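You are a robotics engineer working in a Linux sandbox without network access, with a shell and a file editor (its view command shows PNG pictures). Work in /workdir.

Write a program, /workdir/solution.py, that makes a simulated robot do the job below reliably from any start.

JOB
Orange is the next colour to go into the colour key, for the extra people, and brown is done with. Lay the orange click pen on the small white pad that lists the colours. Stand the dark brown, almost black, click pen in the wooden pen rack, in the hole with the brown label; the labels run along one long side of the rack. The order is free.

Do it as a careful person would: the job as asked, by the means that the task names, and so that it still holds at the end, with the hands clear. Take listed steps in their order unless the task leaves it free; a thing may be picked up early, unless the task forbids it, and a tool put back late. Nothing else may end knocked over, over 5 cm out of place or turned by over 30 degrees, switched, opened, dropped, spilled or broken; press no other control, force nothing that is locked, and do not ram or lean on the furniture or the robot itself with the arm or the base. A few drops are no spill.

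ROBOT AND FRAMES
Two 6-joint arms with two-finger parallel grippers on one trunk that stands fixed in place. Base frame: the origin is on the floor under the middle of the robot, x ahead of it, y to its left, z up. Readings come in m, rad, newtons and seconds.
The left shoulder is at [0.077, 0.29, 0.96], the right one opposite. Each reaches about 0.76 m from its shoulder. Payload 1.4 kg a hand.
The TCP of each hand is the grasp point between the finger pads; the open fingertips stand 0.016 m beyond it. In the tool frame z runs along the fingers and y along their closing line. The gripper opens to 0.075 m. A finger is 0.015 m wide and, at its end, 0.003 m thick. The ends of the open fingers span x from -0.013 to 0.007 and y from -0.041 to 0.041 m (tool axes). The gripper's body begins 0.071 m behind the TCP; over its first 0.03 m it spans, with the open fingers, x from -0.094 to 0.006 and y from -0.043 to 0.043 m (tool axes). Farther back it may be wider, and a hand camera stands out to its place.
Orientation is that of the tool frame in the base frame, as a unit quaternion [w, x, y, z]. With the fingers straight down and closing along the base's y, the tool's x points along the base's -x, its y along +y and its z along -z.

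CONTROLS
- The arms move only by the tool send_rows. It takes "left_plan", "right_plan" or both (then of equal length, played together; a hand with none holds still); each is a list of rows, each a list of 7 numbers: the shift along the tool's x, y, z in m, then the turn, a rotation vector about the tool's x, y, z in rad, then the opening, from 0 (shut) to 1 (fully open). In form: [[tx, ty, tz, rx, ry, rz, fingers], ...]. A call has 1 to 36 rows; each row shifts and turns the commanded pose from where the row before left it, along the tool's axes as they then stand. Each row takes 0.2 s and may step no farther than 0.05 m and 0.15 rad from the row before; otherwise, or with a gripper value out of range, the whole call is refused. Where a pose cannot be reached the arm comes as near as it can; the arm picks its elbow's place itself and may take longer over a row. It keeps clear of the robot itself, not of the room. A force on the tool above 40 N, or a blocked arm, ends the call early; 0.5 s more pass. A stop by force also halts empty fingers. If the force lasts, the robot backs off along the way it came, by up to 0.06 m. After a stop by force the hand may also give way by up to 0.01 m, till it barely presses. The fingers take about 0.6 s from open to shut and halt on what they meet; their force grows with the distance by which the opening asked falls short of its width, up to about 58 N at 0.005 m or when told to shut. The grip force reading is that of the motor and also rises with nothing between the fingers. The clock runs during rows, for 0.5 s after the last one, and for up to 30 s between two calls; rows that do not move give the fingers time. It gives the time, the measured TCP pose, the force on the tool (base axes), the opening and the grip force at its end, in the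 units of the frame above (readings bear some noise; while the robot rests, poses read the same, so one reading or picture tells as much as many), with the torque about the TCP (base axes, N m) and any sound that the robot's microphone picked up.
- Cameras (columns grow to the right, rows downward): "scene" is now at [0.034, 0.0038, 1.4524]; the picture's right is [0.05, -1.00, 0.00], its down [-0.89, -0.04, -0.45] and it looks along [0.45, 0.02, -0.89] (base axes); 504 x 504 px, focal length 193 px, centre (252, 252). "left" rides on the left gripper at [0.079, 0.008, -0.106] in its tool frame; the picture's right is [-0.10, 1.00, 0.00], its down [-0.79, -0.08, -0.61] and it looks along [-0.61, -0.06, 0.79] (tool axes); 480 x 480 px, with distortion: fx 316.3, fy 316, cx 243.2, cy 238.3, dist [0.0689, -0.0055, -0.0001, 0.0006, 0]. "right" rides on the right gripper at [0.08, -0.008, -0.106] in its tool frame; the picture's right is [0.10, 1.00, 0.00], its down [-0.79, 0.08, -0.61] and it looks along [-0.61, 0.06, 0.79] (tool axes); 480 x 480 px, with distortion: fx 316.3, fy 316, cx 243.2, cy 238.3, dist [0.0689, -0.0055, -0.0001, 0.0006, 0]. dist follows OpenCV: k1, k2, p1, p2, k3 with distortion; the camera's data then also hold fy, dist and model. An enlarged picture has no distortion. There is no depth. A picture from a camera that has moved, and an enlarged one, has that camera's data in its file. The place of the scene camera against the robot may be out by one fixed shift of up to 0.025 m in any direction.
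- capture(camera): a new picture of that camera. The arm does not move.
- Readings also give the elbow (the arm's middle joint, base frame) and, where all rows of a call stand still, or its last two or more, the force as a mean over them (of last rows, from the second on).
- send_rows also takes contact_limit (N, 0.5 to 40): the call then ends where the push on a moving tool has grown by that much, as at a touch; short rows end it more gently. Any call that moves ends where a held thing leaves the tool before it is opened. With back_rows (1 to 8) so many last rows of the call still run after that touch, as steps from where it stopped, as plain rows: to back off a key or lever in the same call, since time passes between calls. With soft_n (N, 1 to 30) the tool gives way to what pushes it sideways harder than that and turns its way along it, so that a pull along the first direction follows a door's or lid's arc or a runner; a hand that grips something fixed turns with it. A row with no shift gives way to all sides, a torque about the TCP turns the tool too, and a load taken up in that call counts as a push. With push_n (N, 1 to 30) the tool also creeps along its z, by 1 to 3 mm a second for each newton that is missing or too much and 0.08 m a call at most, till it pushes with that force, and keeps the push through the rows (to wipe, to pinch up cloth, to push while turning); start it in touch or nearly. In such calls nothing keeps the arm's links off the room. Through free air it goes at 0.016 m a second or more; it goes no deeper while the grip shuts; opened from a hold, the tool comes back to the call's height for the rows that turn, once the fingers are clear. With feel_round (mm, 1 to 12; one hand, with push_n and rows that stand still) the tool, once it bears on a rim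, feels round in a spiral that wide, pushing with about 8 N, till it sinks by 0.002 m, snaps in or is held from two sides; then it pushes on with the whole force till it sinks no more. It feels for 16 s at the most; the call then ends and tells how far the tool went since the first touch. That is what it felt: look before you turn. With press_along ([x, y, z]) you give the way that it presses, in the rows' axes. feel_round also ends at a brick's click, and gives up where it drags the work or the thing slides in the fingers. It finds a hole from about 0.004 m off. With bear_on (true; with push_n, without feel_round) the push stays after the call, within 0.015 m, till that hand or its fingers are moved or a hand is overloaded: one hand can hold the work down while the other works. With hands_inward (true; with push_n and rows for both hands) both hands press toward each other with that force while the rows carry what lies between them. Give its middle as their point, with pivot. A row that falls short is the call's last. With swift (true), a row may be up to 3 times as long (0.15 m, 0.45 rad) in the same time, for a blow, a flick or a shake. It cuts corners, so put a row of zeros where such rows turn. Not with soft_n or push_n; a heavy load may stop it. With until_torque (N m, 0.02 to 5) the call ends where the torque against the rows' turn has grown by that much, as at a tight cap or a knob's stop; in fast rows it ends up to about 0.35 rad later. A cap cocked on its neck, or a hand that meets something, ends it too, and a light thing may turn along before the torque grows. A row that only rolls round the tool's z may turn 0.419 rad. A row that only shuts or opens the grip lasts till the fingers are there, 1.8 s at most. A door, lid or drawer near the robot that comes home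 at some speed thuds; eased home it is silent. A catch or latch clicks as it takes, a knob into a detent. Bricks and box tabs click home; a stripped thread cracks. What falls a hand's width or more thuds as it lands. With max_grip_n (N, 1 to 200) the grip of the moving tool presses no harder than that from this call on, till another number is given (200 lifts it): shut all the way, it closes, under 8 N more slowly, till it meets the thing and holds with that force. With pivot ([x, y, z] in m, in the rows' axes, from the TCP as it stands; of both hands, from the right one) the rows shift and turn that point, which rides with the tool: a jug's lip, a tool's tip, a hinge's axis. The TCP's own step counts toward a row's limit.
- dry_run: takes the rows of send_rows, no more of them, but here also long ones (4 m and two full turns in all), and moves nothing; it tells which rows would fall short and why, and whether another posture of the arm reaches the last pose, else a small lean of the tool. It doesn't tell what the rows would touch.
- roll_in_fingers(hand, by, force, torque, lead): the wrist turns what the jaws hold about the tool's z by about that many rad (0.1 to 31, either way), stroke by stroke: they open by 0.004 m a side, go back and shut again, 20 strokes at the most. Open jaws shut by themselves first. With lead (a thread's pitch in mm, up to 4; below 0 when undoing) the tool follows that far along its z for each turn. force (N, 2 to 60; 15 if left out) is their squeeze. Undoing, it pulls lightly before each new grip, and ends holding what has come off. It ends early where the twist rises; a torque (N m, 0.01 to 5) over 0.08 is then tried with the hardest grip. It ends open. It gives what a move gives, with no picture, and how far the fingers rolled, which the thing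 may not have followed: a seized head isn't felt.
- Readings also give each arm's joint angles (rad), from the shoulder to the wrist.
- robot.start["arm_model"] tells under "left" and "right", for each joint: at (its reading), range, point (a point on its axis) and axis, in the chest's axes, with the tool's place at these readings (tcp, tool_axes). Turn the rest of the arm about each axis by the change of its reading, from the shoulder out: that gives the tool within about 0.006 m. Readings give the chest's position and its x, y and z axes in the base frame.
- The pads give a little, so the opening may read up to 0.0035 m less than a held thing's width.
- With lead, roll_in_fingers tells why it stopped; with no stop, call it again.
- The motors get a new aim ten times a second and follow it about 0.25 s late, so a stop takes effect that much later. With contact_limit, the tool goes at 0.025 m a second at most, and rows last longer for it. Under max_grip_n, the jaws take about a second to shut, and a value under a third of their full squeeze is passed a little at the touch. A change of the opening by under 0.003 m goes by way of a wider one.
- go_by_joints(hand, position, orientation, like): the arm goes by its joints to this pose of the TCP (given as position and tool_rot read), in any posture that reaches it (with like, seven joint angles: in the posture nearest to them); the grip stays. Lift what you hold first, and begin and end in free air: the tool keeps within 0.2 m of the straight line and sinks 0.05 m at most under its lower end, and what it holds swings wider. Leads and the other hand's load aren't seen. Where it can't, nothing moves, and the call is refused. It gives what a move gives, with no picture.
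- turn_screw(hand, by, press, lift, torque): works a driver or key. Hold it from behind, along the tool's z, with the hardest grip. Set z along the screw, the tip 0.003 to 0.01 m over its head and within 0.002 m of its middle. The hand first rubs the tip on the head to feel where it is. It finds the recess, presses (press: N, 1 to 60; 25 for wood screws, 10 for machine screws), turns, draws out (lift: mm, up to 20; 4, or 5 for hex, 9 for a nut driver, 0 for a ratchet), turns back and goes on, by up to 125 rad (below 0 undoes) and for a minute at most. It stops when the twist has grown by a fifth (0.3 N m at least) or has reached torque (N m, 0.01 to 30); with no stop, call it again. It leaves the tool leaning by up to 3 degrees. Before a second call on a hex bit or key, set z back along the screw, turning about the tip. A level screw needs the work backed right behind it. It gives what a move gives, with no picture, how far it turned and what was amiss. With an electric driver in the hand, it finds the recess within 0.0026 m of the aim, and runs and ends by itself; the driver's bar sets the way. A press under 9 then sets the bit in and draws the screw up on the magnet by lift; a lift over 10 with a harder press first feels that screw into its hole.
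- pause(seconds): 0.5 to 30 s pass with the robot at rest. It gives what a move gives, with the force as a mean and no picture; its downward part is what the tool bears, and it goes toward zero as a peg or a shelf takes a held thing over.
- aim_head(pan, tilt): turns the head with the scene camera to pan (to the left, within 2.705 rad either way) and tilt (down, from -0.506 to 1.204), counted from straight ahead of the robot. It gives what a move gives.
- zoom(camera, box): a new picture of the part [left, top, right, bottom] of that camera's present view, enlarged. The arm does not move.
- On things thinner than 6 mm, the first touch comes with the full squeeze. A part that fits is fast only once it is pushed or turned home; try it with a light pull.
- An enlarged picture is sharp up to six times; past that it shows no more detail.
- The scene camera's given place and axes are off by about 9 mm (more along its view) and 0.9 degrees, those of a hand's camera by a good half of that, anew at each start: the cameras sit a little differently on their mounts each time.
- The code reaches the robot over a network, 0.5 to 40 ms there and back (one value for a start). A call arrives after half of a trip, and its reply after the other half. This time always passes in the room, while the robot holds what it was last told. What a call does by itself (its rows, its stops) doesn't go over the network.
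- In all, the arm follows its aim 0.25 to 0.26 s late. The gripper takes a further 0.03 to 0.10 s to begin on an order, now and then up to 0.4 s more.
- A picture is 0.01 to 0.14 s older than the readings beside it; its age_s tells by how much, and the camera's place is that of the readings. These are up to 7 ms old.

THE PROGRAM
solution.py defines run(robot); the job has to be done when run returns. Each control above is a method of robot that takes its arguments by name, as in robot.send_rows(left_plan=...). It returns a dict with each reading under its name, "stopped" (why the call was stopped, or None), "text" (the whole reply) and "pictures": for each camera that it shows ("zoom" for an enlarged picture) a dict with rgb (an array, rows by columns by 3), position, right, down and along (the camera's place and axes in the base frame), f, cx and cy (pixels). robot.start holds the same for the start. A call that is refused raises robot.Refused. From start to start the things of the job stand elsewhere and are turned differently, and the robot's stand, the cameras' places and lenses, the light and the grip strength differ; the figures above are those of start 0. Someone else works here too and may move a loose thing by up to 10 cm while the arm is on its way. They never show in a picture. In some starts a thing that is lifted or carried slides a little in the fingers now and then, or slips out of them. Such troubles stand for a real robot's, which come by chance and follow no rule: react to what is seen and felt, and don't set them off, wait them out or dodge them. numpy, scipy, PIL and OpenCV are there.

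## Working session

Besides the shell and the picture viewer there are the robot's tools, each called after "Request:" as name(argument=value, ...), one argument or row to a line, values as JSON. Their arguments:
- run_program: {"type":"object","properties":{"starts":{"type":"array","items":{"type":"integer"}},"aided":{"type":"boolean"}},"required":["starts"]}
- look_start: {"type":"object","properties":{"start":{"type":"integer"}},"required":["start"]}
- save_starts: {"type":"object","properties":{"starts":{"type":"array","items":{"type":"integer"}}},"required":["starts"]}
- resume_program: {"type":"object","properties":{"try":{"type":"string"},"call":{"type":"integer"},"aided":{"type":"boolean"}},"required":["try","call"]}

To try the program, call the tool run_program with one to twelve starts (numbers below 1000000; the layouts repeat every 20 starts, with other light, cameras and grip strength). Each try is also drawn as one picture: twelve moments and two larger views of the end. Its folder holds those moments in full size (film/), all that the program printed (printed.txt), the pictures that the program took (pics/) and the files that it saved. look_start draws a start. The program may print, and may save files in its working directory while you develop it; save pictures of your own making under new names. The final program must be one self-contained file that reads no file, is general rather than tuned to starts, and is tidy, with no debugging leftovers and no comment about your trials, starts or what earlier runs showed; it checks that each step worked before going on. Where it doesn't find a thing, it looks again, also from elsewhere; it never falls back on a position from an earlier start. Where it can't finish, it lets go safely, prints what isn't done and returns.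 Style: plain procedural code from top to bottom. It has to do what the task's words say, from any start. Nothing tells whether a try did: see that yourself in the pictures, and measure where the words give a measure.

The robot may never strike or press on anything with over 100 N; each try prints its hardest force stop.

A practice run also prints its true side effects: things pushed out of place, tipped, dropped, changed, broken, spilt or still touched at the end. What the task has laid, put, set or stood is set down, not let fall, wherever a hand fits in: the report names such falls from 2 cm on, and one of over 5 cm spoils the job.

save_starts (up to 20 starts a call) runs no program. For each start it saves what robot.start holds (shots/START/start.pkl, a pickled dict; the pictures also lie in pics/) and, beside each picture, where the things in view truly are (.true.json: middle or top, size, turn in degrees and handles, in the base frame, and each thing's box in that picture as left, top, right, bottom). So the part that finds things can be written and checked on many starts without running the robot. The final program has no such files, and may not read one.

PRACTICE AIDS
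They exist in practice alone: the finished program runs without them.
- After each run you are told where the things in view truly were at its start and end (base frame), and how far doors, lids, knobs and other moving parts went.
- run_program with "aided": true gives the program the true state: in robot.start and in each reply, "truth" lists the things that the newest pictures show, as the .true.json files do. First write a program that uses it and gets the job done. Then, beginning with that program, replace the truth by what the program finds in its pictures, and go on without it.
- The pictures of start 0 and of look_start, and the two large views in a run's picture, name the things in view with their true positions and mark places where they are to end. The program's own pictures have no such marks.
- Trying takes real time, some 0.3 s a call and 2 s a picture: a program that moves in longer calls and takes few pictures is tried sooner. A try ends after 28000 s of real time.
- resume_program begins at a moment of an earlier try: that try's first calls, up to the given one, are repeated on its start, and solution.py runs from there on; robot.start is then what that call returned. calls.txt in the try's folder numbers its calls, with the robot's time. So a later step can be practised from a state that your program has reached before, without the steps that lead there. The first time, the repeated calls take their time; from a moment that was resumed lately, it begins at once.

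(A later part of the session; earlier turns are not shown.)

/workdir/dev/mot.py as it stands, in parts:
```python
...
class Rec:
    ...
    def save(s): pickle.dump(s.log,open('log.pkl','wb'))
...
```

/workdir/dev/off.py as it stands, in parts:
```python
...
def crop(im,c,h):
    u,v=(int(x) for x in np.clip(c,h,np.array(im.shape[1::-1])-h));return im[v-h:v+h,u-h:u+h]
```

Request:
run_program(
  starts=[441250,552371,663492,774513,885634,996755,123476,234597,345618,456739],
)

```text
start 441250: the program ran to its end; ended at 314 s after 108 calls; force stops 0; side effects: none; picture: runs/027_start441250/film.png
truly, at the start (base frame, m): orange click pen middle [0.356, -0.014, 0.765], turned -100.0 degrees; color key pad middle [0.482, -0.103, 0.763], turned 120.0 degrees; brown click pen middle [0.308, 0.067, 0.765], turned -107.0 degrees; brown rack hole top [0.341, 0.21, 0.77], turned -45.0 degrees; pen rack middle [0.332, 0.219, 0.789], turned -45.0 degrees; brown pen clip middle [0.321, 0.11, 0.772], turned to -0.0 degrees (shut 0.0, open 9.0); brown pen button middle [0.327, 0.128, 0.765], slid to -0.0 (shut 0.0, open 0.008); teal pen button middle [0.451, 0.266, 0.765], slid to -0.0 (shut 0.0, open 0.008); red pen button middle [0.468, 0.24, 0.765], slid to -0.0 (shut 0.0, open 0.008); orange pen button middle [0.367, 0.049, 0.765], slid to -0.0 (shut 0.0, open 0.008); red pen clip middle [0.477, 0.257, 0.771], turned to -0.0 degrees (shut 0.0, open 9.0); purple pen button middle [0.464, 0.264, 0.765], slid to -0.0 (shut 0.0, open 0.008); teal pen clip middle [0.459, 0.285, 0.769], turned to -0.0 degrees (shut 0.0, open 9.0); orange pen clip middle [0.364, 0.03, 0.772], turned to -0.0 degrees (shut 0.0, open 9.0); purple pen clip middle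 [0.482, 0.274, 0.769], turned to -0.0 degrees (shut 0.0, open 9.0); green pen button middle [0.497, 0.235, 0.765], slid to 0.0035 (shut 0.0, open 0.008)
truly, at the end (base frame, m): orange click pen middle [0.482, -0.102, 0.772], turned -152.0 degrees; color key pad middle [0.482, -0.103, 0.763], turned 120.0 degrees; brown click pen middle [0.347, 0.21, 0.836], turned 180.0 degrees; brown rack hole top [0.341, 0.21, 0.77], turned -45.0 degrees; notepad middle [0.276, 0.495, 0.763], turned -48.0 degrees; yellow pencil middle [0.194, 0.569, 0.763], turned 48.0 degrees; coaster middle [0.368, 0.382, 0.763], turned -45.0 degrees; pen rack middle [0.332, 0.219, 0.789], turned -45.0 degrees; teal pen clip middle [0.459, 0.285, 0.769], turned to -0.0 degrees (shut 0.0, open 9.0); teal pen button middle [0.451, 0.266, 0.765], slid to -0.0 (shut 0.0, open 0.008); teal click pen middle [0.494, 0.314, 0.765], turned 49.0 degrees; purple pen button middle [0.464, 0.264, 0.765], slid to -0.0 (shut 0.0, open 0.008); purple pen clip middle [0.482, 0.274, 0.769], turned to -0.0 degrees (shut 0.0, open 9.0); purple click pen middle [0.507, 0.311, 0.765], turned 48.0 degrees; red pen clip middle [0.477, 0.257, 0.771], turned to -0.0 degrees (shut 0.0, open 9.0); red click pen middle [0.507, 0.29, 0.765], turned 52.0 degrees
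truly, parts that move: brown pen clip turns from 0 (shut) to 9 (open) degrees: -0 at the start, -0 to -0 on the way, -0 at the end; brown pen button slides from 0 (shut) to 8 (open) mm: -0 at the start, -0 to -0 on the way, -0 at the end; teal pen button slides from 0 (shut) to 8 (open) mm: -0 at the start, -0 to -0 on the way, -0 at the end; red pen button slides from 0 (shut) to 8 (open) mm: -0 at the start, -0 to -0 on the way, -0 at the end; orange pen button slides from 0 (shut) to 8 (open) mm: -0 at the start, -0 to -0 on the way, -0 at the end; red pen clip turns from 0 (shut) to 9 (open) degrees: -0 at the start, -0 to -0 on the way, -0 at the end; purple pen button slides from 0 (shut) to 8 (open) mm: -0 at the start, -0 to -0 on the way, -0 at the end; teal pen clip turns from 0 (shut) to 9 (open) degrees: -0 at the start, -0 to -0 on the way, -0 at the end

start 552371: the program ran to its end; ended at 314 s after 108 calls; force stops 0; side effects: none; picture: runs/027_start552371/film.png
truly, at the start (base frame, m): orange click pen middle [0.499, -0.102, 0.765], turned -4.0 degrees; color key pad middle [0.653, -0.224, 0.763], turned -82.0 degrees; brown click pen middle [0.316, 0.01, 0.765], turned -21.0 degrees; brown rack hole top [0.377, 0.104, 0.77], turned -45.0 degrees; pen rack middle [0.368, 0.113, 0.789], turned -45.0 degrees; brown pen clip middle [0.274, 0.026, 0.772], turned to -0.0 degrees (shut 0.0, open 9.0); brown pen button middle [0.256, 0.033, 0.765], slid to -0.0 (shut 0.0, open 0.008); teal pen button middle [0.487, 0.16, 0.765], slid to -0.0 (shut 0.0, open 0.008); orange pen button middle [0.436, -0.097, 0.765], slid to -0.0 (shut 0.0, open 0.008); red pen button middle [0.503, 0.134, 0.765], slid to -0.0 (shut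 0.0, open 0.008); teal pen clip middle [0.495, 0.179, 0.769], turned to -0.0 degrees (shut 0.0, open 9.0); purple pen button middle [0.5, 0.158, 0.765], slid to -0.0 (shut 0.0, open 0.008); orange pen clip middle [0.455, -0.099, 0.772], turned to -0.0 degrees (shut 0.0, open 9.0); red pen clip middle [0.512, 0.151, 0.771], turned to -0.0 degrees (shut 0.0, open 9.0); coaster middle [0.403, 0.276, 0.763], turned -45.0 degrees; purple pen clip middle [0.518, 0.168, 0.769], turned to -0.0 degrees (shut 0.0, open 9.0)
truly, at the end (base frame, m): orange click pen middle [0.647, -0.223, 0.772], turned 7.0 degrees; color key pad middle [0.653, -0.224, 0.763], turned -82.0 degrees; brown click pen middle [0.38, 0.104, 0.837], turned 174.0 degrees; brown rack hole top [0.377, 0.104, 0.77], turned -45.0 degrees; yellow pencil middle [0.229, 0.462, 0.763], turned 48.0 degrees; notepad middle [0.311, 0.389, 0.763], turned -48.0 degrees; coaster middle [0.403, 0.276, 0.763], turned -45.0 degrees; pen rack middle [0.368, 0.113, 0.789], turned -45.0 degrees; left table drawer middle [0.283, 0.184, 0.67], slid to 0.0 (shut 0.0, open 0.3); teal pen clip middle [0.495, 0.179, 0.769], turned to -0.0 degrees (shut 0.0, open 9.0); teal click pen middle [0.529, 0.208, 0.765], turned 49.0 degrees
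truly, parts that move: brown pen clip turns from 0 (shut) to 9 (open) degrees: -0 at the start, -0 to -0 on the way, -0 at the end; brown pen button slides from 0 (shut) to 8 (open) mm: -0 at the start, -0 to -0 on the way, -0 at the end; teal pen button slides from 0 (shut) to 8 (open) mm: -0 at the start, -0 to -0 on the way, -0 at the end; orange pen button slides from 0 (shut) to 8 (open) mm: -0 at the start, -0 to -0 on the way, -0 at the end; red pen button slides from 0 (shut) to 8 (open) mm: -0 at the start, -0 to -0 on the way, -0 at the end; teal pen clip turns from 0 (shut) to 9 (open) degrees: -0 at the start, -0 to -0 on the way, -0 at the end; purple pen button slides from 0 (shut) to 8 (open) mm: -0 at the start, -0 to -0 on the way, -0 at the end; orange pen clip turns from 0 (shut) to 9 (open) degrees: -0 at the start, -0 to -0 on the way, -0 at the end

start 663492: the program ran to its end; ended at 234 s after 85 calls; force stops 0; side effects: none; picture: runs/027_start663492/film.png
truly, at the start (base frame, m): orange click pen middle [0.447, -0.189, 0.765], turned 5.0 degrees; color key pad middle [0.64, -0.355, 0.763], turned 49.0 degrees; brown click pen middle [0.352, -0.086, 0.765], turned -48.0 degrees; brown pen clip middle [0.322, -0.053, 0.772], turned to -0.0 degrees (shut 0.0, open 9.0); brown pen button middle [0.309, -0.039, 0.765], slid to -0.0 (shut 0.0, open 0.008); pen rack middle [0.368, 0.113, 0.789], turned -45.0 degrees; orange pen button middle [0.384, -0.195, 0.765], slid to -0.0 (shut 0.0, open 0.008); orange pen clip middle [0.403, -0.193, 0.772], turned to -0.0 degrees (shut 0.0, open 9.0); lime green pen button middle [0.539, 0.015, 0.765], slid to -0.0 (shut 0.0, open 0.008); blue pen button middle [0.551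, 0.028, 0.765], slid to 0.0035 (shut 0.0, open 0.008); green pen button middle [0.532, 0.128, 0.765], slid to 0.0035 (shut 0.0, open 0.008); blue pen clip middle [0.56, 0.013, 0.769], turned to -0.0 degrees (shut 0.0, open 9.0); lime green pen clip middle [0.559, 0.01, 0.765], turned to -0.0 degrees (shut 0.0, open 9.0); coaster middle [0.403, 0.276, 0.763], turned -45.0 degrees; lime green click pen middle [0.592, -0.021, 0.765], turned -34.0 degrees; teal click pen middle [0.529, 0.208, 0.765], turned 49.0 degrees
truly, at the end (base frame, m): orange click pen middle [0.636, -0.364, 0.772], turned -25.0 degrees; color key pad middle [0.641, -0.354, 0.763], turned 49.0 degrees; brown click pen middle [0.38, 0.102, 0.837], turned 156.0 degrees; brown rack hole top [0.377, 0.104, 0.77], turned -45.0 degrees; yellow pencil middle [0.229, 0.462, 0.763], turned 48.0 degrees; eraser middle [0.156, 0.481, 0.766], turned 35.0 degrees; notepad middle [0.311, 0.389, 0.763], turned -48.0 degrees; coaster middle [0.403, 0.276, 0.763], turned -45.0 degrees; brown pen button middle [0.387, 0.099, 0.9], slid to -0.0 (shut 0.0, open 0.008); brown pen clip middle [0.384, 0.092, 0.881], turned to -0.0 degrees (shut 0.0, open 9.0); pen rack middle [0.368, 0.113, 0.789], turned -45.0 degrees; left table drawer middle [0.283, 0.184, 0.67], slid to 0.0 (shut 0.0, open 0.3); teal pen clip middle [0.495, 0.179, 0.769], turned to -0.0 degrees (shut 0.0, open 9.0); teal click pen middle [0.529, 0.208, 0.765], turned 49.0 degrees
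truly, parts that move: brown pen clip turns from 0 (shut) to 9 (open) degrees: -0 at the start, -0 to -0 on the way, -0 at the end; brown pen button slides from 0 (shut) to 8 (open) mm: -0 at the start, -0 to -0 on the way, -0 at the end; orange pen button slides from 0 (shut) to 8 (open) mm: -0 at the start, -0 to -0 on the way, -0 at the end; orange pen clip turns from 0 (shut) to 9 (open) degrees: -0 at the start, -0 to -0 on the way, -0 at the end; lime green pen button slides from 0 (shut) to 8 (open) mm: -0 at the start, -0 to -0 on the way, -0 at the end; blue pen button slides from 0 (shut) to 8 (open) mm: 3.5 at the start, 3.5 to 3.5 on the way, 3.5 at the end; green pen button slides from 0 (shut) to 8 (open) mm: 3.5 at the start, 3.5 to 3.5 on the way, 3.5 at the end; blue pen clip turns from 0 (shut) to 9 (open) degrees: -0 at the start, -0 to -0 on the way, -0 at the end

start 774513: the program ran to its end; ended at 240 s after 85 calls; force stops 0; side effects: none; picture: runs/027_start774513/film.png
truly, at the start (base frame, m): orange click pen middle [0.381, -0.134, 0.765], turned 124.0 degrees; color key pad middle [0.644, -0.278, 0.763], turned 108.0 degrees; brown click pen middle [0.336, -0.156, 0.765], turned -42.0 degrees; brown rack hole top [0.377, 0.104, 0.77], turned -45.0 degrees; orange pen clip middle [0.407, -0.171, 0.772], turned to -0.0 degrees (shut 0.0, open 9.0); brown pen clip middle [0.303, -0.127, 0.772], turned to -0.0 degrees (shut 0.0, open 9.0); orange pen button middle [0.417, -0.187, 0.765], slid to -0.0 (shut 0.0, open 0.008); brown pen button middle [0.289, -0.114, 0.765], slid to -0.0 (shut 0.0, open 0.008); pen rack middle [0.368, 0.113, 0.789], turned -45.0 degrees; red pen button middle [0.503, 0.134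, 0.765], slid to -0.0 (shut 0.0, open 0.008); purple pen button middle [0.5, 0.158, 0.765], slid to -0.0 (shut 0.0, open 0.008); red pen clip middle [0.512, 0.151, 0.771], turned to -0.0 degrees (shut 0.0, open 9.0); coaster middle [0.403, 0.276, 0.763], turned -45.0 degrees; lime green pen button middle [0.539, 0.015, 0.765], slid to -0.0 (shut 0.0, open 0.008); blue pen button middle [0.551, 0.028, 0.765], slid to 0.0035 (shut 0.0, open 0.008); green pen clip middle [0.547, 0.136, 0.769], turned to -0.0 degrees (shut 0.0, open 9.0)
truly, at the end (base frame, m): orange click pen middle [0.643, -0.284, 0.772], turned -163.0 degrees; color key pad middle [0.643, -0.276, 0.763], turned 108.0 degrees; brown click pen middle [0.373, 0.104, 0.837], turned -16.0 degrees; brown rack hole top [0.377, 0.104, 0.77], turned -45.0 degrees; yellow pencil middle [0.229, 0.462, 0.763], turned 48.0 degrees; notepad middle [0.311, 0.389, 0.763], turned -48.0 degrees; coaster middle [0.403, 0.276, 0.763], turned -45.0 degrees; brown pen clip middle [0.369, 0.098, 0.882], turned to -0.0 degrees (shut 0.0, open 9.0); pen rack middle [0.368, 0.113, 0.789], turned -45.0 degrees; left table drawer middle [0.283, 0.184, 0.67], slid to 0.0 (shut 0.0, open 0.3); teal pen clip middle [0.495, 0.179, 0.769], turned to -0.0 degrees (shut 0.0, open 9.0); teal click pen middle [0.529, 0.208, 0.765], turned 49.0 degrees
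truly, parts that move: orange pen clip turns from 0 (shut) to 9 (open) degrees: -0 at the start, -0 to -0 on the way, -0 at the end; brown pen clip turns from 0 (shut) to 9 (open) degrees: -0 at the start, -0 to -0 on the way, -0 at the end; orange pen button slides from 0 (shut) to 8 (open) mm: -0 at the start, -0 to -0 on the way, -0 at the end; brown pen button slides from 0 (shut) to 8 (open) mm: -0 at the start, -0 to -0 on the way, -0 at the end; red pen button slides from 0 (shut) to 8 (open) mm: -0 at the start, -0 to -0 on the way, -0 at the end; purple pen button slides from 0 (shut) to 8 (open) mm: -0 at the start, -0 to -0 on the way, -0 at the end; red pen clip turns from 0 (shut) to 9 (open) degrees: -0 at the start, -0 to -0 on the way, -0 at the end; lime green pen button slides from 0 (shut) to 8 (open) mm: -0 at the start, -0 to -0 on the way, -0 at the end

start 885634: the program ran to its end; ended at 313 s after 107 calls; force stops 0; side effects: none; picture: runs/027_start885634/film.png
truly, at the start (base frame, m): orange click pen middle [0.418, 0.037, 0.765], turned 139.0 degrees; color key pad middle [0.576, -0.137, 0.763], turned -81.0 degrees; brown click pen middle [0.36, -0.133, 0.765], turned -12.0 degrees; brown rack hole top [0.306, 0.175, 0.77], turned -45.0 degrees; pen rack middle [0.297, 0.184, 0.789], turned -45.0 degrees; brown pen clip middle [0.316, -0.124, 0.772], turned to -0.0 degrees (shut 0.0, open 9.0); brown pen button middle [0.298, -0.12, 0.765], slid to -0.0 (shut 0.0, open 0.008); lime green pen button middle [0.468, 0.085, 0.765], slid to -0.0 (shut 0.0, open 0.008); teal pen button middle [0.416, 0.231, 0.765], slid to -0.0 (shut 0.0, open 0.008); red pen clip middle [0.442, 0.222, 0.771], turned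 to -0.0 degrees (shut 0.0, open 9.0); orange pen clip middle [0.452, 0.007, 0.772], turned to -0.0 degrees (shut 0.0, open 9.0); purple pen button middle [0.429, 0.229, 0.765], slid to -0.0 (shut 0.0, open 0.008); blue pen button middle [0.481, 0.099, 0.765], slid to 0.0035 (shut 0.0, open 0.008); teal pen clip middle [0.424, 0.249, 0.769], turned to -0.0 degrees (shut 0.0, open 9.0); blue pen clip middle [0.489, 0.084, 0.769], turned to -0.0 degrees (shut 0.0, open 9.0); lime green pen clip middle [0.488, 0.081, 0.765], turned to -0.0 degrees (shut 0.0, open 9.0)
truly, at the end (base frame, m): orange click pen middle [0.575, -0.136, 0.772], turned 9.0 degrees; color key pad middle [0.576, -0.137, 0.763], turned -81.0 degrees; brown click pen middle [0.311, 0.176, 0.837], turned -158.0 degrees; brown rack hole top [0.306, 0.175, 0.77], turned -45.0 degrees; notepad middle [0.241, 0.46, 0.763], turned -48.0 degrees; yellow pencil middle [0.158, 0.533, 0.763], turned 48.0 degrees; coaster middle [0.332, 0.346, 0.763], turned -45.0 degrees; pen rack middle [0.297, 0.184, 0.789], turned -45.0 degrees; teal pen clip middle [0.424, 0.249, 0.769], turned to -0.0 degrees (shut 0.0, open 9.0); teal click pen middle [0.458, 0.279, 0.765], turned 49.0 degrees; teal pen button middle [0.416, 0.231, 0.765], slid to -0.0 (shut 0.0, open 0.008); purple click pen middle [0.472, 0.276, 0.765], turned 48.0 degrees; purple pen button middle [0.429, 0.229, 0.765], slid to -0.0 (shut 0.0, open 0.008); purple pen clip middle [0.447, 0.239, 0.769], turned to -0.0 degrees (shut 0.0, open 9.0); red pen clip middle [0.442, 0.222, 0.771], turned to -0.0 degrees (shut 0.0, open 9.0); red click pen middle [0.472, 0.255, 0.765], turned 52.0 degrees
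truly, parts that move: brown pen clip turns from 0 (shut) to 9 (open) degrees: -0 at the start, -0 to -0 on the way, -0 at the end; brown pen button slides from 0 (shut) to 8 (open) mm: -0 at the start, -0 to -0 on the way, -0 at the end; lime green pen button slides from 0 (shut) to 8 (open) mm: -0 at the start, -0 to -0 on the way, -0 at the end; teal pen button slides from 0 (shut) to 8 (open) mm: -0 at the start, -0 to -0 on the way, -0 at the end; red pen clip turns from 0 (shut) to 9 (open) degrees: -0 at the start, -0 to -0 on the way, -0 at the end; orange pen clip turns from 0 (shut) to 9 (open) degrees: -0 at the start, -0 to -0 on the way, -0 at the end; purple pen button slides from 0 (shut) to 8 (open) mm: -0 at the start, -0 to -0 on the way, -0 at the end; blue pen button slides from 0 (shut) to 8 (open) mm: 3.5 at the start, 3.5 to 3.5 on the way, 3.5 at the end

start 996755: the program ran to its end; ended at 316 s after 109 calls; force stops 0; side effects: none; picture: runs/027_start996755/film.png
truly, at the start (base frame, m): orange click pen middle [0.514, -0.02, 0.765], turned 136.0 degrees; color key pad middle [0.618, -0.222, 0.763], turned 98.0 degrees; brown click pen middle [0.377, -0.078, 0.765], turned -9.0 degrees; brown rack hole top [0.412, 0.139, 0.77], turned -45.0 degrees; pen rack middle [0.403, 0.148, 0.789], turned -45.0 degrees; brown pen clip middle [0.333, -0.071, 0.772], turned to -0.0 degrees (shut 0.0, open 9.0); brown pen button middle [0.314, -0.068, 0.765], slid to -0.0 (shut 0.0, open 0.008); teal pen button middle [0.522, 0.195, 0.765], slid to -0.0 (shut 0.0, open 0.008); coaster middle [0.438, 0.311, 0.763], turned -45.0 degrees; red pen button middle [0.539, 0.169, 0.765], slid to -0.0 (shut 0.0, open 0.008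); teal pen clip middle [0.53, 0.214, 0.769], turned to -0.0 degrees (shut 0.0, open 9.0); purple pen button middle [0.535, 0.193, 0.765], slid to -0.0 (shut 0.0, open 0.008); red pen clip middle [0.548, 0.186, 0.771], turned to -0.0 degrees (shut 0.0, open 9.0); purple pen clip middle [0.553, 0.203, 0.769], turned to -0.0 degrees (shut 0.0, open 9.0); green pen button middle [0.568, 0.164, 0.765], slid to 0.0035 (shut 0.0, open 0.008); lime green pen button middle [0.574, 0.05, 0.765], slid to -0.0 (shut 0.0, open 0.008)
truly, at the end (base frame, m): orange click pen middle [0.618, -0.221, 0.772], turned -172.0 degrees; color key pad middle [0.618, -0.222, 0.763], turned 98.0 degrees; brown click pen middle [0.416, 0.139, 0.837], turned -175.0 degrees; brown rack hole top [0.412, 0.139, 0.77], turned -45.0 degrees; yellow pencil middle [0.264, 0.498, 0.763], turned 48.0 degrees; eraser middle [0.191, 0.516, 0.766], turned 35.0 degrees; notepad middle [0.347, 0.424, 0.763], turned -48.0 degrees; coaster middle [0.438, 0.311, 0.763], turned -45.0 degrees; pen rack middle [0.403, 0.148, 0.789], turned -45.0 degrees; teal pen clip middle [0.53, 0.214, 0.769], turned to -0.0 degrees (shut 0.0, open 9.0); teal pen button middle [0.522, 0.195, 0.765], slid to -0.0 (shut 0.0, open 0.008); teal click pen middle [0.564, 0.243, 0.765], turned 49.0 degrees
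truly, parts that move: brown pen clip turns from 0 (shut) to 9 (open) degrees: -0 at the start, -0 to -0 on the way, -0 at the end; brown pen button slides from 0 (shut) to 8 (open) mm: -0 at the start, -0 to -0 on the way, -0 at the end; teal pen button slides from 0 (shut) to 8 (open) mm: -0 at the start, -0 to -0 on the way, -0 at the end; red pen button slides from 0 (shut) to 8 (open) mm: -0 at the start, -0 to -0 on the way, -0 at the end; teal pen clip turns from 0 (shut) to 9 (open) degrees: -0 at the start, -0 to -0 on the way, -0 at the end; purple pen button slides from 0 (shut) to 8 (open) mm: -0 at the start, -0 to -0 on the way, -0 at the end; red pen clip turns from 0 (shut) to 9 (open) degrees: -0 at the start, -0 to -0 on the way, -0 at the end; purple pen clip turns from 0 (shut) to 9 (open) degrees: -0 at the start, -0 to -0 on the way, -0 at the end

start 123476: the program ran to its end; ended at 223 s after 81 calls; force stops 0; side effects: none; picture: runs/027_start123476/film.png
truly, at the start (base frame, m): orange click pen middle [0.4, -0.149, 0.765], turned 42.0 degrees; color key pad middle [0.652, -0.257, 0.763], turned -65.0 degrees; brown click pen middle [0.369, -0.004, 0.765], turned -34.0 degrees; brown rack hole top [0.342, 0.139, 0.77], turned -45.0 degrees; pen rack middle [0.332, 0.148, 0.789], turned -45.0 degrees; orange pen clip middle [0.367, -0.179, 0.772], turned to -0.0 degrees (shut 0.0, open 9.0); orange pen button middle [0.352, -0.192, 0.765], slid to -0.0 (shut 0.0, open 0.008); brown pen clip middle [0.331, 0.021, 0.772], turned to -0.0 degrees (shut 0.0, open 9.0); brown pen button middle [0.316, 0.032, 0.765], slid to -0.0 (shut 0.0, open 0.008); red pen button middle [0.468, 0.169, 0.765], slid to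 -0.0 (shut 0.0, open 0.008); red pen clip middle [0.477, 0.186, 0.771], turned to -0.0 degrees (shut 0.0, open 9.0); green pen button middle [0.497, 0.164, 0.765], slid to 0.0035 (shut 0.0, open 0.008); lime green pen button middle [0.503, 0.05, 0.765], slid to -0.0 (shut 0.0, open 0.008); blue pen button middle [0.516, 0.063, 0.765], slid to 0.0035 (shut 0.0, open 0.008); green pen clip middle [0.512, 0.172, 0.769], turned to -0.0 degrees (shut 0.0, open 9.0); blue pen clip middle [0.525, 0.049, 0.769], turned to -0.0 degrees (shut 0.0, open 9.0)
truly, at the end (base frame, m): orange click pen middle [0.647, -0.25, 0.772], turned 9.0 degrees; color key pad middle [0.652, -0.257, 0.763], turned -65.0 degrees; brown click pen middle [0.347, 0.139, 0.837], turned 176.0 degrees; brown rack hole top [0.342, 0.139, 0.77], turned -45.0 degrees; notepad middle [0.276, 0.424, 0.763], turned -48.0 degrees; yellow pencil middle [0.194, 0.498, 0.763], turned 48.0 degrees; coaster middle [0.368, 0.311, 0.763], turned -45.0 degrees; brown pen button middle [0.356, 0.138, 0.9], slid to -0.0 (shut 0.0, open 0.008); brown pen clip middle [0.352, 0.131, 0.881], turned to -0.0 degrees (shut 0.0, open 9.0); pen rack middle [0.332, 0.148, 0.789], turned -45.0 degrees; teal pen clip middle [0.459, 0.214, 0.769], turned to -0.0 degrees (shut 0.0, open 9.0); teal click pen middle [0.494, 0.243, 0.765], turned 49.0 degrees; teal pen button middle [0.451, 0.195, 0.765], slid to -0.0 (shut 0.0, open 0.008); purple click pen middle [0.508, 0.241, 0.765], turned 48.0 degrees; purple pen button middle [0.465, 0.193, 0.765], slid to -0.0 (shut 0.0, open 0.008); purple pen clip middle [0.482, 0.203, 0.769], turned to -0.0 degrees (shut 0.0, open 9.0)
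truly, parts that move: orange pen clip turns from 0 (shut) to 9 (open) degrees: -0 at the start, -0 to -0 on the way, -0 at the end; orange pen button slides from 0 (shut) to 8 (open) mm: -0 at the start, -0 to -0 on the way, -0 at the end; brown pen clip turns from 0 (shut) to 9 (open) degrees: -0 at the start, -0 to -0 on the way, -0 at the end; brown pen button slides from 0 (shut) to 8 (open) mm: -0 at the start, -0 to -0 on the way, -0 at the end; red pen button slides from 0 (shut) to 8 (open) mm: -0 at the start, -0 to -0 on the way, -0 at the end; red pen clip turns from 0 (shut) to 9 (open) degrees: -0 at the start, -0 to -0 on the way, -0 at the end; green pen button slides from 0 (shut) to 8 (open) mm: 3.5 at the start, 3.5 to 3.5 on the way, 3.5 at the end; lime green pen button slides from 0 (shut) to 8 (open) mm: -0 at the start, -0 to -0 on the way, -0 at the end

start 234597: the program ran to its end; ended at 300 s after 109 calls; force stops 0; side effects: none; picture: runs/027_start234597/film.png
truly, at the start (base frame, m): orange click pen middle [0.507, -0.117, 0.765], turned 58.0 degrees; color key pad middle [0.605, -0.228, 0.763], turned -52.0 degrees; brown click pen middle [0.377, -0.128, 0.765], turned -120.0 degrees; brown rack hole top [0.342, 0.139, 0.77], turned -45.0 degrees; pen rack middle [0.332, 0.148, 0.789], turned -45.0 degrees; orange pen button middle [0.473, -0.171, 0.765], slid to -0.0 (shut 0.0, open 0.008); orange pen clip middle [0.483, -0.155, 0.772], turned to -0.0 degrees (shut 0.0, open 9.0); red pen button middle [0.468, 0.169, 0.765], slid to -0.0 (shut 0.0, open 0.008); red pen clip middle [0.477, 0.186, 0.771], turned to -0.0 degrees (shut 0.0, open 9.0); brown pen clip middle [0.399, -0.09, 0.772],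 turned to -0.0 degrees (shut 0.0, open 9.0); green pen button middle [0.497, 0.164, 0.765], slid to 0.0035 (shut 0.0, open 0.008); lime green pen button middle [0.503, 0.05, 0.765], slid to -0.0 (shut 0.0, open 0.008); brown pen button middle [0.409, -0.073, 0.765], slid to -0.0 (shut 0.0, open 0.008); blue pen button middle [0.516, 0.063, 0.765], slid to 0.0035 (shut 0.0, open 0.008); green pen clip middle [0.512, 0.172, 0.769], turned to -0.0 degrees (shut 0.0, open 9.0); blue pen clip middle [0.525, 0.049, 0.769], turned to -0.0 degrees (shut 0.0, open 9.0)
truly, at the end (base frame, m): orange click pen middle [0.602, -0.231, 0.772], turned 22.0 degrees; color key pad middle [0.606, -0.229, 0.763], turned -52.0 degrees; brown click pen middle [0.347, 0.14, 0.837], turned -172.0 degrees; brown rack hole top [0.342, 0.139, 0.77], turned -45.0 degrees; notepad middle [0.276, 0.424, 0.763], turned -48.0 degrees; yellow pencil middle [0.194, 0.498, 0.763], turned 48.0 degrees; coaster middle [0.368, 0.311, 0.763], turned -45.0 degrees; pen rack middle [0.332, 0.148, 0.789], turned -45.0 degrees; teal pen clip middle [0.459, 0.214, 0.769], turned to -0.0 degrees (shut 0.0, open 9.0); teal click pen middle [0.494, 0.243, 0.765], turned 49.0 degrees; teal pen button middle [0.451, 0.195, 0.765], slid to -0.0 (shut 0.0, open 0.008); purple click pen middle [0.508, 0.241, 0.765], turned 48.0 degrees; purple pen button middle [0.465, 0.193, 0.765], slid to -0.0 (shut 0.0, open 0.008); purple pen clip middle [0.482, 0.203, 0.769], turned to -0.0 degrees (shut 0.0, open 9.0); red pen clip middle [0.477, 0.186, 0.771], turned to -0.0 degrees (shut 0.0, open 9.0); red click pen middle [0.507, 0.219, 0.765], turned 52.0 degrees
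truly, parts that move: orange pen button slides from 0 (shut) to 8 (open) mm: -0 at the start, -0 to -0 on the way, -0 at the end; orange pen clip turns from 0 (shut) to 9 (open) degrees: -0 at the start, -0 to -0 on the way, -0 at the end; red pen button slides from 0 (shut) to 8 (open) mm: -0 at the start, -0 to -0 on the way, -0 at the end; red pen clip turns from 0 (shut) to 9 (open) degrees: -0 at the start, -0 to -0 on the way, -0 at the end; brown pen clip turns from 0 (shut) to 9 (open) degrees: -0 at the start, -0 to -0 on the way, -0 at the end; green pen button slides from 0 (shut) to 8 (open) mm: 3.5 at the start, 3.5 to 3.5 on the way, 3.5 at the end; lime green pen button slides from 0 (shut) to 8 (open) mm: -0 at the start, -0 to -0 on the way, -0 at the end; brown pen button slides from 0 (shut) to 8 (open) mm: -0 at the start, -0 to -0 on the way, -0 at the end

start 345618: the program ran to its end; ended at 308 s after 111 calls; force stops 0; side effects: none; picture: runs/027_start345618/film.png
truly, at the start (base frame, m): orange click pen middle [0.413, -0.078, 0.765], turned 0.0 degrees; color key pad middle [0.612, -0.164, 0.763], turned -80.0 degrees; brown click pen middle [0.497, 0.04, 0.765], turned -9.0 degrees; brown rack hole top [0.377, 0.175, 0.77], turned -45.0 degrees; pen rack middle [0.368, 0.184, 0.789], turned -45.0 degrees; brown pen button middle [0.434, 0.05, 0.765], slid to -0.0 (shut 0.0, open 0.008); brown pen clip middle [0.453, 0.047, 0.772], turned to -0.0 degrees (shut 0.0, open 9.0); red pen button middle [0.503, 0.205, 0.765], slid to -0.0 (shut 0.0, open 0.008); orange pen clip middle [0.369, -0.077, 0.772], turned to -0.0 degrees (shut 0.0, open 9.0); orange pen button middle [0.349, -0.077, 0.765], slid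 to -0.0 (shut 0.0, open 0.008); red pen clip middle [0.512, 0.222, 0.771], turned to -0.0 degrees (shut 0.0, open 9.0); green pen button middle [0.532, 0.199, 0.765], slid to 0.0035 (shut 0.0, open 0.008); coaster middle [0.403, 0.347, 0.763], turned -45.0 degrees; lime green pen button middle [0.539, 0.085, 0.765], slid to -0.0 (shut 0.0, open 0.008); blue pen button middle [0.551, 0.099, 0.765], slid to 0.0035 (shut 0.0, open 0.008); green pen clip middle [0.547, 0.207, 0.769], turned to -0.0 degrees (shut 0.0, open 9.0)
truly, at the end (base frame, m): orange click pen middle [0.613, -0.165, 0.772], turned 9.0 degrees; color key pad middle [0.612, -0.164, 0.763], turned -80.0 degrees; brown click pen middle [0.381, 0.174, 0.837], turned 162.0 degrees; brown rack hole top [0.377, 0.175, 0.77], turned -45.0 degrees; notepad middle [0.311, 0.46, 0.763], turned -48.0 degrees; yellow pencil middle [0.229, 0.533, 0.763], turned 48.0 degrees; coaster middle [0.403, 0.347, 0.763], turned -45.0 degrees; brown pen button middle [0.389, 0.172, 0.9], slid to -0.0 (shut 0.0, open 0.008); brown pen clip middle [0.386, 0.165, 0.881], turned to -0.0 degrees (shut 0.0, open 9.0); pen rack middle [0.368, 0.184, 0.789], turned -45.0 degrees; teal pen clip middle [0.495, 0.25, 0.769], turned to -0.0 degrees (shut 0.0, open 9.0); teal pen button middle [0.487, 0.231, 0.765], slid to -0.0 (shut 0.0, open 0.008); teal click pen middle [0.529, 0.279, 0.765], turned 49.0 degrees; purple pen button middle [0.5, 0.229, 0.765], slid to -0.0 (shut 0.0, open 0.008); purple pen clip middle [0.518, 0.239, 0.769], turned to -0.0 degrees (shut 0.0, open 9.0); purple click pen middle [0.543, 0.276, 0.765], turned 48.0 degrees
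truly, parts that move: brown pen button slides from 0 (shut) to 8 (open) mm: -0 at the start, -0 to -0 on the way, -0 at the end; brown pen clip turns from 0 (shut) to 9 (open) degrees: -0 at the start, -0 to -0 on the way, -0 at the end; red pen button slides from 0 (shut) to 8 (open) mm: -0 at the start, -0 to -0 on the way, -0 at the end; orange pen clip turns from 0 (shut) to 9 (open) degrees: -0 at the start, -0 to -0 on the way, -0 at the end; orange pen button slides from 0 (shut) to 8 (open) mm: -0 at the start, -0 to -0 on the way, -0 at the end; red pen clip turns from 0 (shut) to 9 (open) degrees: -0 at the start, -0 to -0 on the way, -0 at the end; green pen button slides from 0 (shut) to 8 (open) mm: 3.5 at the start, 3.5 to 3.5 on the way, 3.5 at the end; lime green pen button slides from 0 (shut) to 8 (open) mm: -0 at the start, -0 to -0 on the way, -0 at the end

start 456739: the program ran to its end; ended at 305 s after 104 calls; force stops 0; side effects: none; picture: runs/027_start456739/film.png
truly, at the start (base frame, m): orange click pen middle [0.398, -0.038, 0.765], turned 63.0 degrees; color key pad middle [0.516, -0.123, 0.763], turned 57.0 degrees; brown click pen middle [0.303, -0.092, 0.765], turned -51.0 degrees; brown rack hole top [0.342, 0.139, 0.77], turned -45.0 degrees; pen rack middle [0.332, 0.148, 0.789], turned -45.0 degrees; teal pen button middle [0.451, 0.195, 0.765], slid to -0.0 (shut 0.0, open 0.008); red pen button middle [0.468, 0.169, 0.765], slid to -0.0 (shut 0.0, open 0.008); purple pen button middle [0.465, 0.193, 0.765], slid to -0.0 (shut 0.0, open 0.008); teal pen clip middle [0.459, 0.214, 0.769], turned to -0.0 degrees (shut 0.0, open 9.0); red pen clip middle [0.477, 0.186, 0.771], turned to -0.0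 degrees (shut 0.0, open 9.0); orange pen button middle [0.369, -0.095, 0.765], slid to -0.0 (shut 0.0, open 0.008); brown pen button middle [0.263, -0.042, 0.765], slid to -0.0 (shut 0.0, open 0.008); orange pen clip middle [0.378, -0.078, 0.772], turned to -0.0 degrees (shut 0.0, open 9.0); brown pen clip middle [0.275, -0.057, 0.772], turned to -0.0 degrees (shut 0.0, open 9.0); purple pen clip middle [0.482, 0.203, 0.769], turned to -0.0 degrees (shut 0.0, open 9.0); green pen button middle [0.497, 0.164, 0.765], slid to 0.0035 (shut 0.0, open 0.008)
truly, at the end (base frame, m): orange click pen middle [0.514, -0.128, 0.772], turned -48.0 degrees; color key pad middle [0.515, -0.124, 0.763], turned 57.0 degrees; brown click pen middle [0.345, 0.139, 0.837], turned 176.0 degrees; brown rack hole top [0.342, 0.139, 0.77], turned -45.0 degrees; notepad middle [0.276, 0.424, 0.763], turned -48.0 degrees; yellow pencil middle [0.194, 0.498, 0.763], turned 48.0 degrees; coaster middle [0.368, 0.311, 0.763], turned -45.0 degrees; pen rack middle [0.332, 0.148, 0.789], turned -45.0 degrees; teal pen clip middle [0.459, 0.214, 0.769], turned to -0.0 degrees (shut 0.0, open 9.0); teal click pen middle [0.494, 0.243, 0.765], turned 49.0 degrees; teal pen button middle [0.451, 0.195, 0.765], slid to -0.0 (shut 0.0, open 0.008); purple click pen middle [0.508, 0.241, 0.765], turned 48.0 degrees; purple pen button middle [0.465, 0.193, 0.765], slid to -0.0 (shut 0.0, open 0.008); purple pen clip middle [0.482, 0.203, 0.769], turned to -0.0 degrees (shut 0.0, open 9.0); red pen clip middle [0.477, 0.186, 0.771], turned to -0.0 degrees (shut 0.0, open 9.0); red click pen middle [0.507, 0.219, 0.765], turned 52.0 degrees
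truly, parts that move: teal pen button slides from 0 (shut) to 8 (open) mm: -0 at the start, -0 to -0 on the way, -0 at the end; red pen button slides from 0 (shut) to 8 (open) mm: -0 at the start, -0 to -0 on the way, -0 at the end; purple pen button slides from 0 (shut) to 8 (open) mm: -0 at the start, -0 to -0 on the way, -0 at the end; teal pen clip turns from 0 (shut) to 9 (open) degrees: -0 at the start, -0 to -0 on the way, -0 at the end; red pen clip turns from 0 (shut) to 9 (open) degrees: -0 at the start, -0 to -0 on the way, -0 at the end; orange pen button slides from 0 (shut) to 8 (open) mm: -0 at the start, -0 to -0 on the way, -0 at the end; brown pen button slides from 0 (shut) to 8 (open) mm: -0 at the start, -0 to -0 on the way, -0 at the end; orange pen clip turns from 0 (shut) to 9 (open) degrees: -0 at the start, -0 to -0 on the way, -0 at the end
```

```bash
cd /workdir && md5sum solution.py main.py && wc -l solution.py && ls -d runs/026_* runs/027_* && ls runs/026_30040 2>/dev/null; ls $(ls -d runs/026_* | head -1) $(ls -d runs/026_* | head -1)/film; ls $(ls -d runs/026_* | head -1)/pics | tail -30
```

```text
c3bf02b2904bdd4a343cda77aedf1b9a  solution.py
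c3bf02b2904bdd4a343cda77aedf1b9a  main.py
1350 solution.py
runs/026_start107887
runs/026_start219008
runs/026_start30040
runs/026_start330129
runs/026_start41161
runs/026_start52282
runs/026_start63403
runs/026_start74524
runs/026_start85645
runs/026_start96766
runs/027_start123476
runs/027_start234597
runs/027_start345618
runs/027_start441250
runs/027_start456739
runs/027_start552371
runs/027_start663492
runs/027_start774513
runs/027_start885634
runs/027_start996755
runs/026_start107887:
calls.txt
film
film.png
pics
printed.txt
solution.py

runs/026_start107887/film:
00_0s.png
01_9s.png
02_56s.png
03_67s.png
04_87s.png
05_99s.png
06_128s.png
07_180s.png
08_209s.png
09_257s.png
10_285s.png
11_318s.png
102_zoom.json
102_zoom.png
105_zoom.json
105_zoom.png
106_zoom.json
106_zoom.png
109_zoom.json
109_zoom.png
110_zoom.json
110_zoom.png
114_zoom.json
114_zoom.png
115_zoom.json
115_zoom.png
117_zoom.json
117_zoom.png
118_zoom.json
118_zoom.png
126_zoom.json
126_zoom.png
127_zoom.json
127_zoom.png
128_zoom.json
128_zoom.png
129_zoom.json
129_zoom.png
130_zoom.json
130_zoom.png
131_zoom.json
131_zoom.png
```

```bash
cd /workdir && for d in runs/026_* runs/027_*; do [ -d $d ] && echo "== $d" && cat $d/printed.txt | tail -5; done; grep -nE "open\(|pickle|truth|\.true|imwrite|\.save\(|np\.load" solution.py
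```

```text
== runs/026_start107887
== runs/026_start219008
== runs/026_start30040
== runs/026_start330129
== runs/026_start41161
== runs/026_start52282
== runs/026_start63403
== runs/026_start74524
== runs/026_start85645
== runs/026_start96766
== runs/027_start123476
== runs/027_start234597
== runs/027_start345618
== runs/027_start441250
== runs/027_start456739
== runs/027_start552371
== runs/027_start663492
== runs/027_start774513
== runs/027_start885634
== runs/027_start996755
```

```bash
cd /workdir && for d in runs/026_* runs/027_*; do md5sum $d/solution.py; done | awk '{print $1}' | sort | uniq -c
python3 - <<'E'
import glob,os
from PIL import Image, ImageDraw
for run in ('026','027'):
    ds=sorted(glob.glob(f'runs/{run}_*'))
    print(Image.open(ds[0]+'/film.png').size)
    T=240
    M=Image.new('RGB',(T*6,T*len(ds)))
    for r,d in enumerate(ds):
        fs=sorted(glob.glob(d+'/pics/*_zoom.png'),key=lambda p:int(os.path.basename(p).split('_')[0]))[-6:]
        for c,f in enumerate(fs):
            M.paste(Image.open(f).convert('RGB').resize((T,T)),(c*T,r*T))
        ImageDraw.Draw(M).text((3,r*T+3),os.path.basename(d),fill=(255,255,0))
    M.crop((0,0,T*6,T*5)).save(f'/tmp/end_{run}_a.png')
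    M.crop((0,T*5,T*6,T*10)).save(f'/tmp/end_{run}_b.png')
E
```

```text
     20 c3bf02b2904bdd4a343cda77aedf1b9a
(1280, 1000)
(1280, 1000)
```

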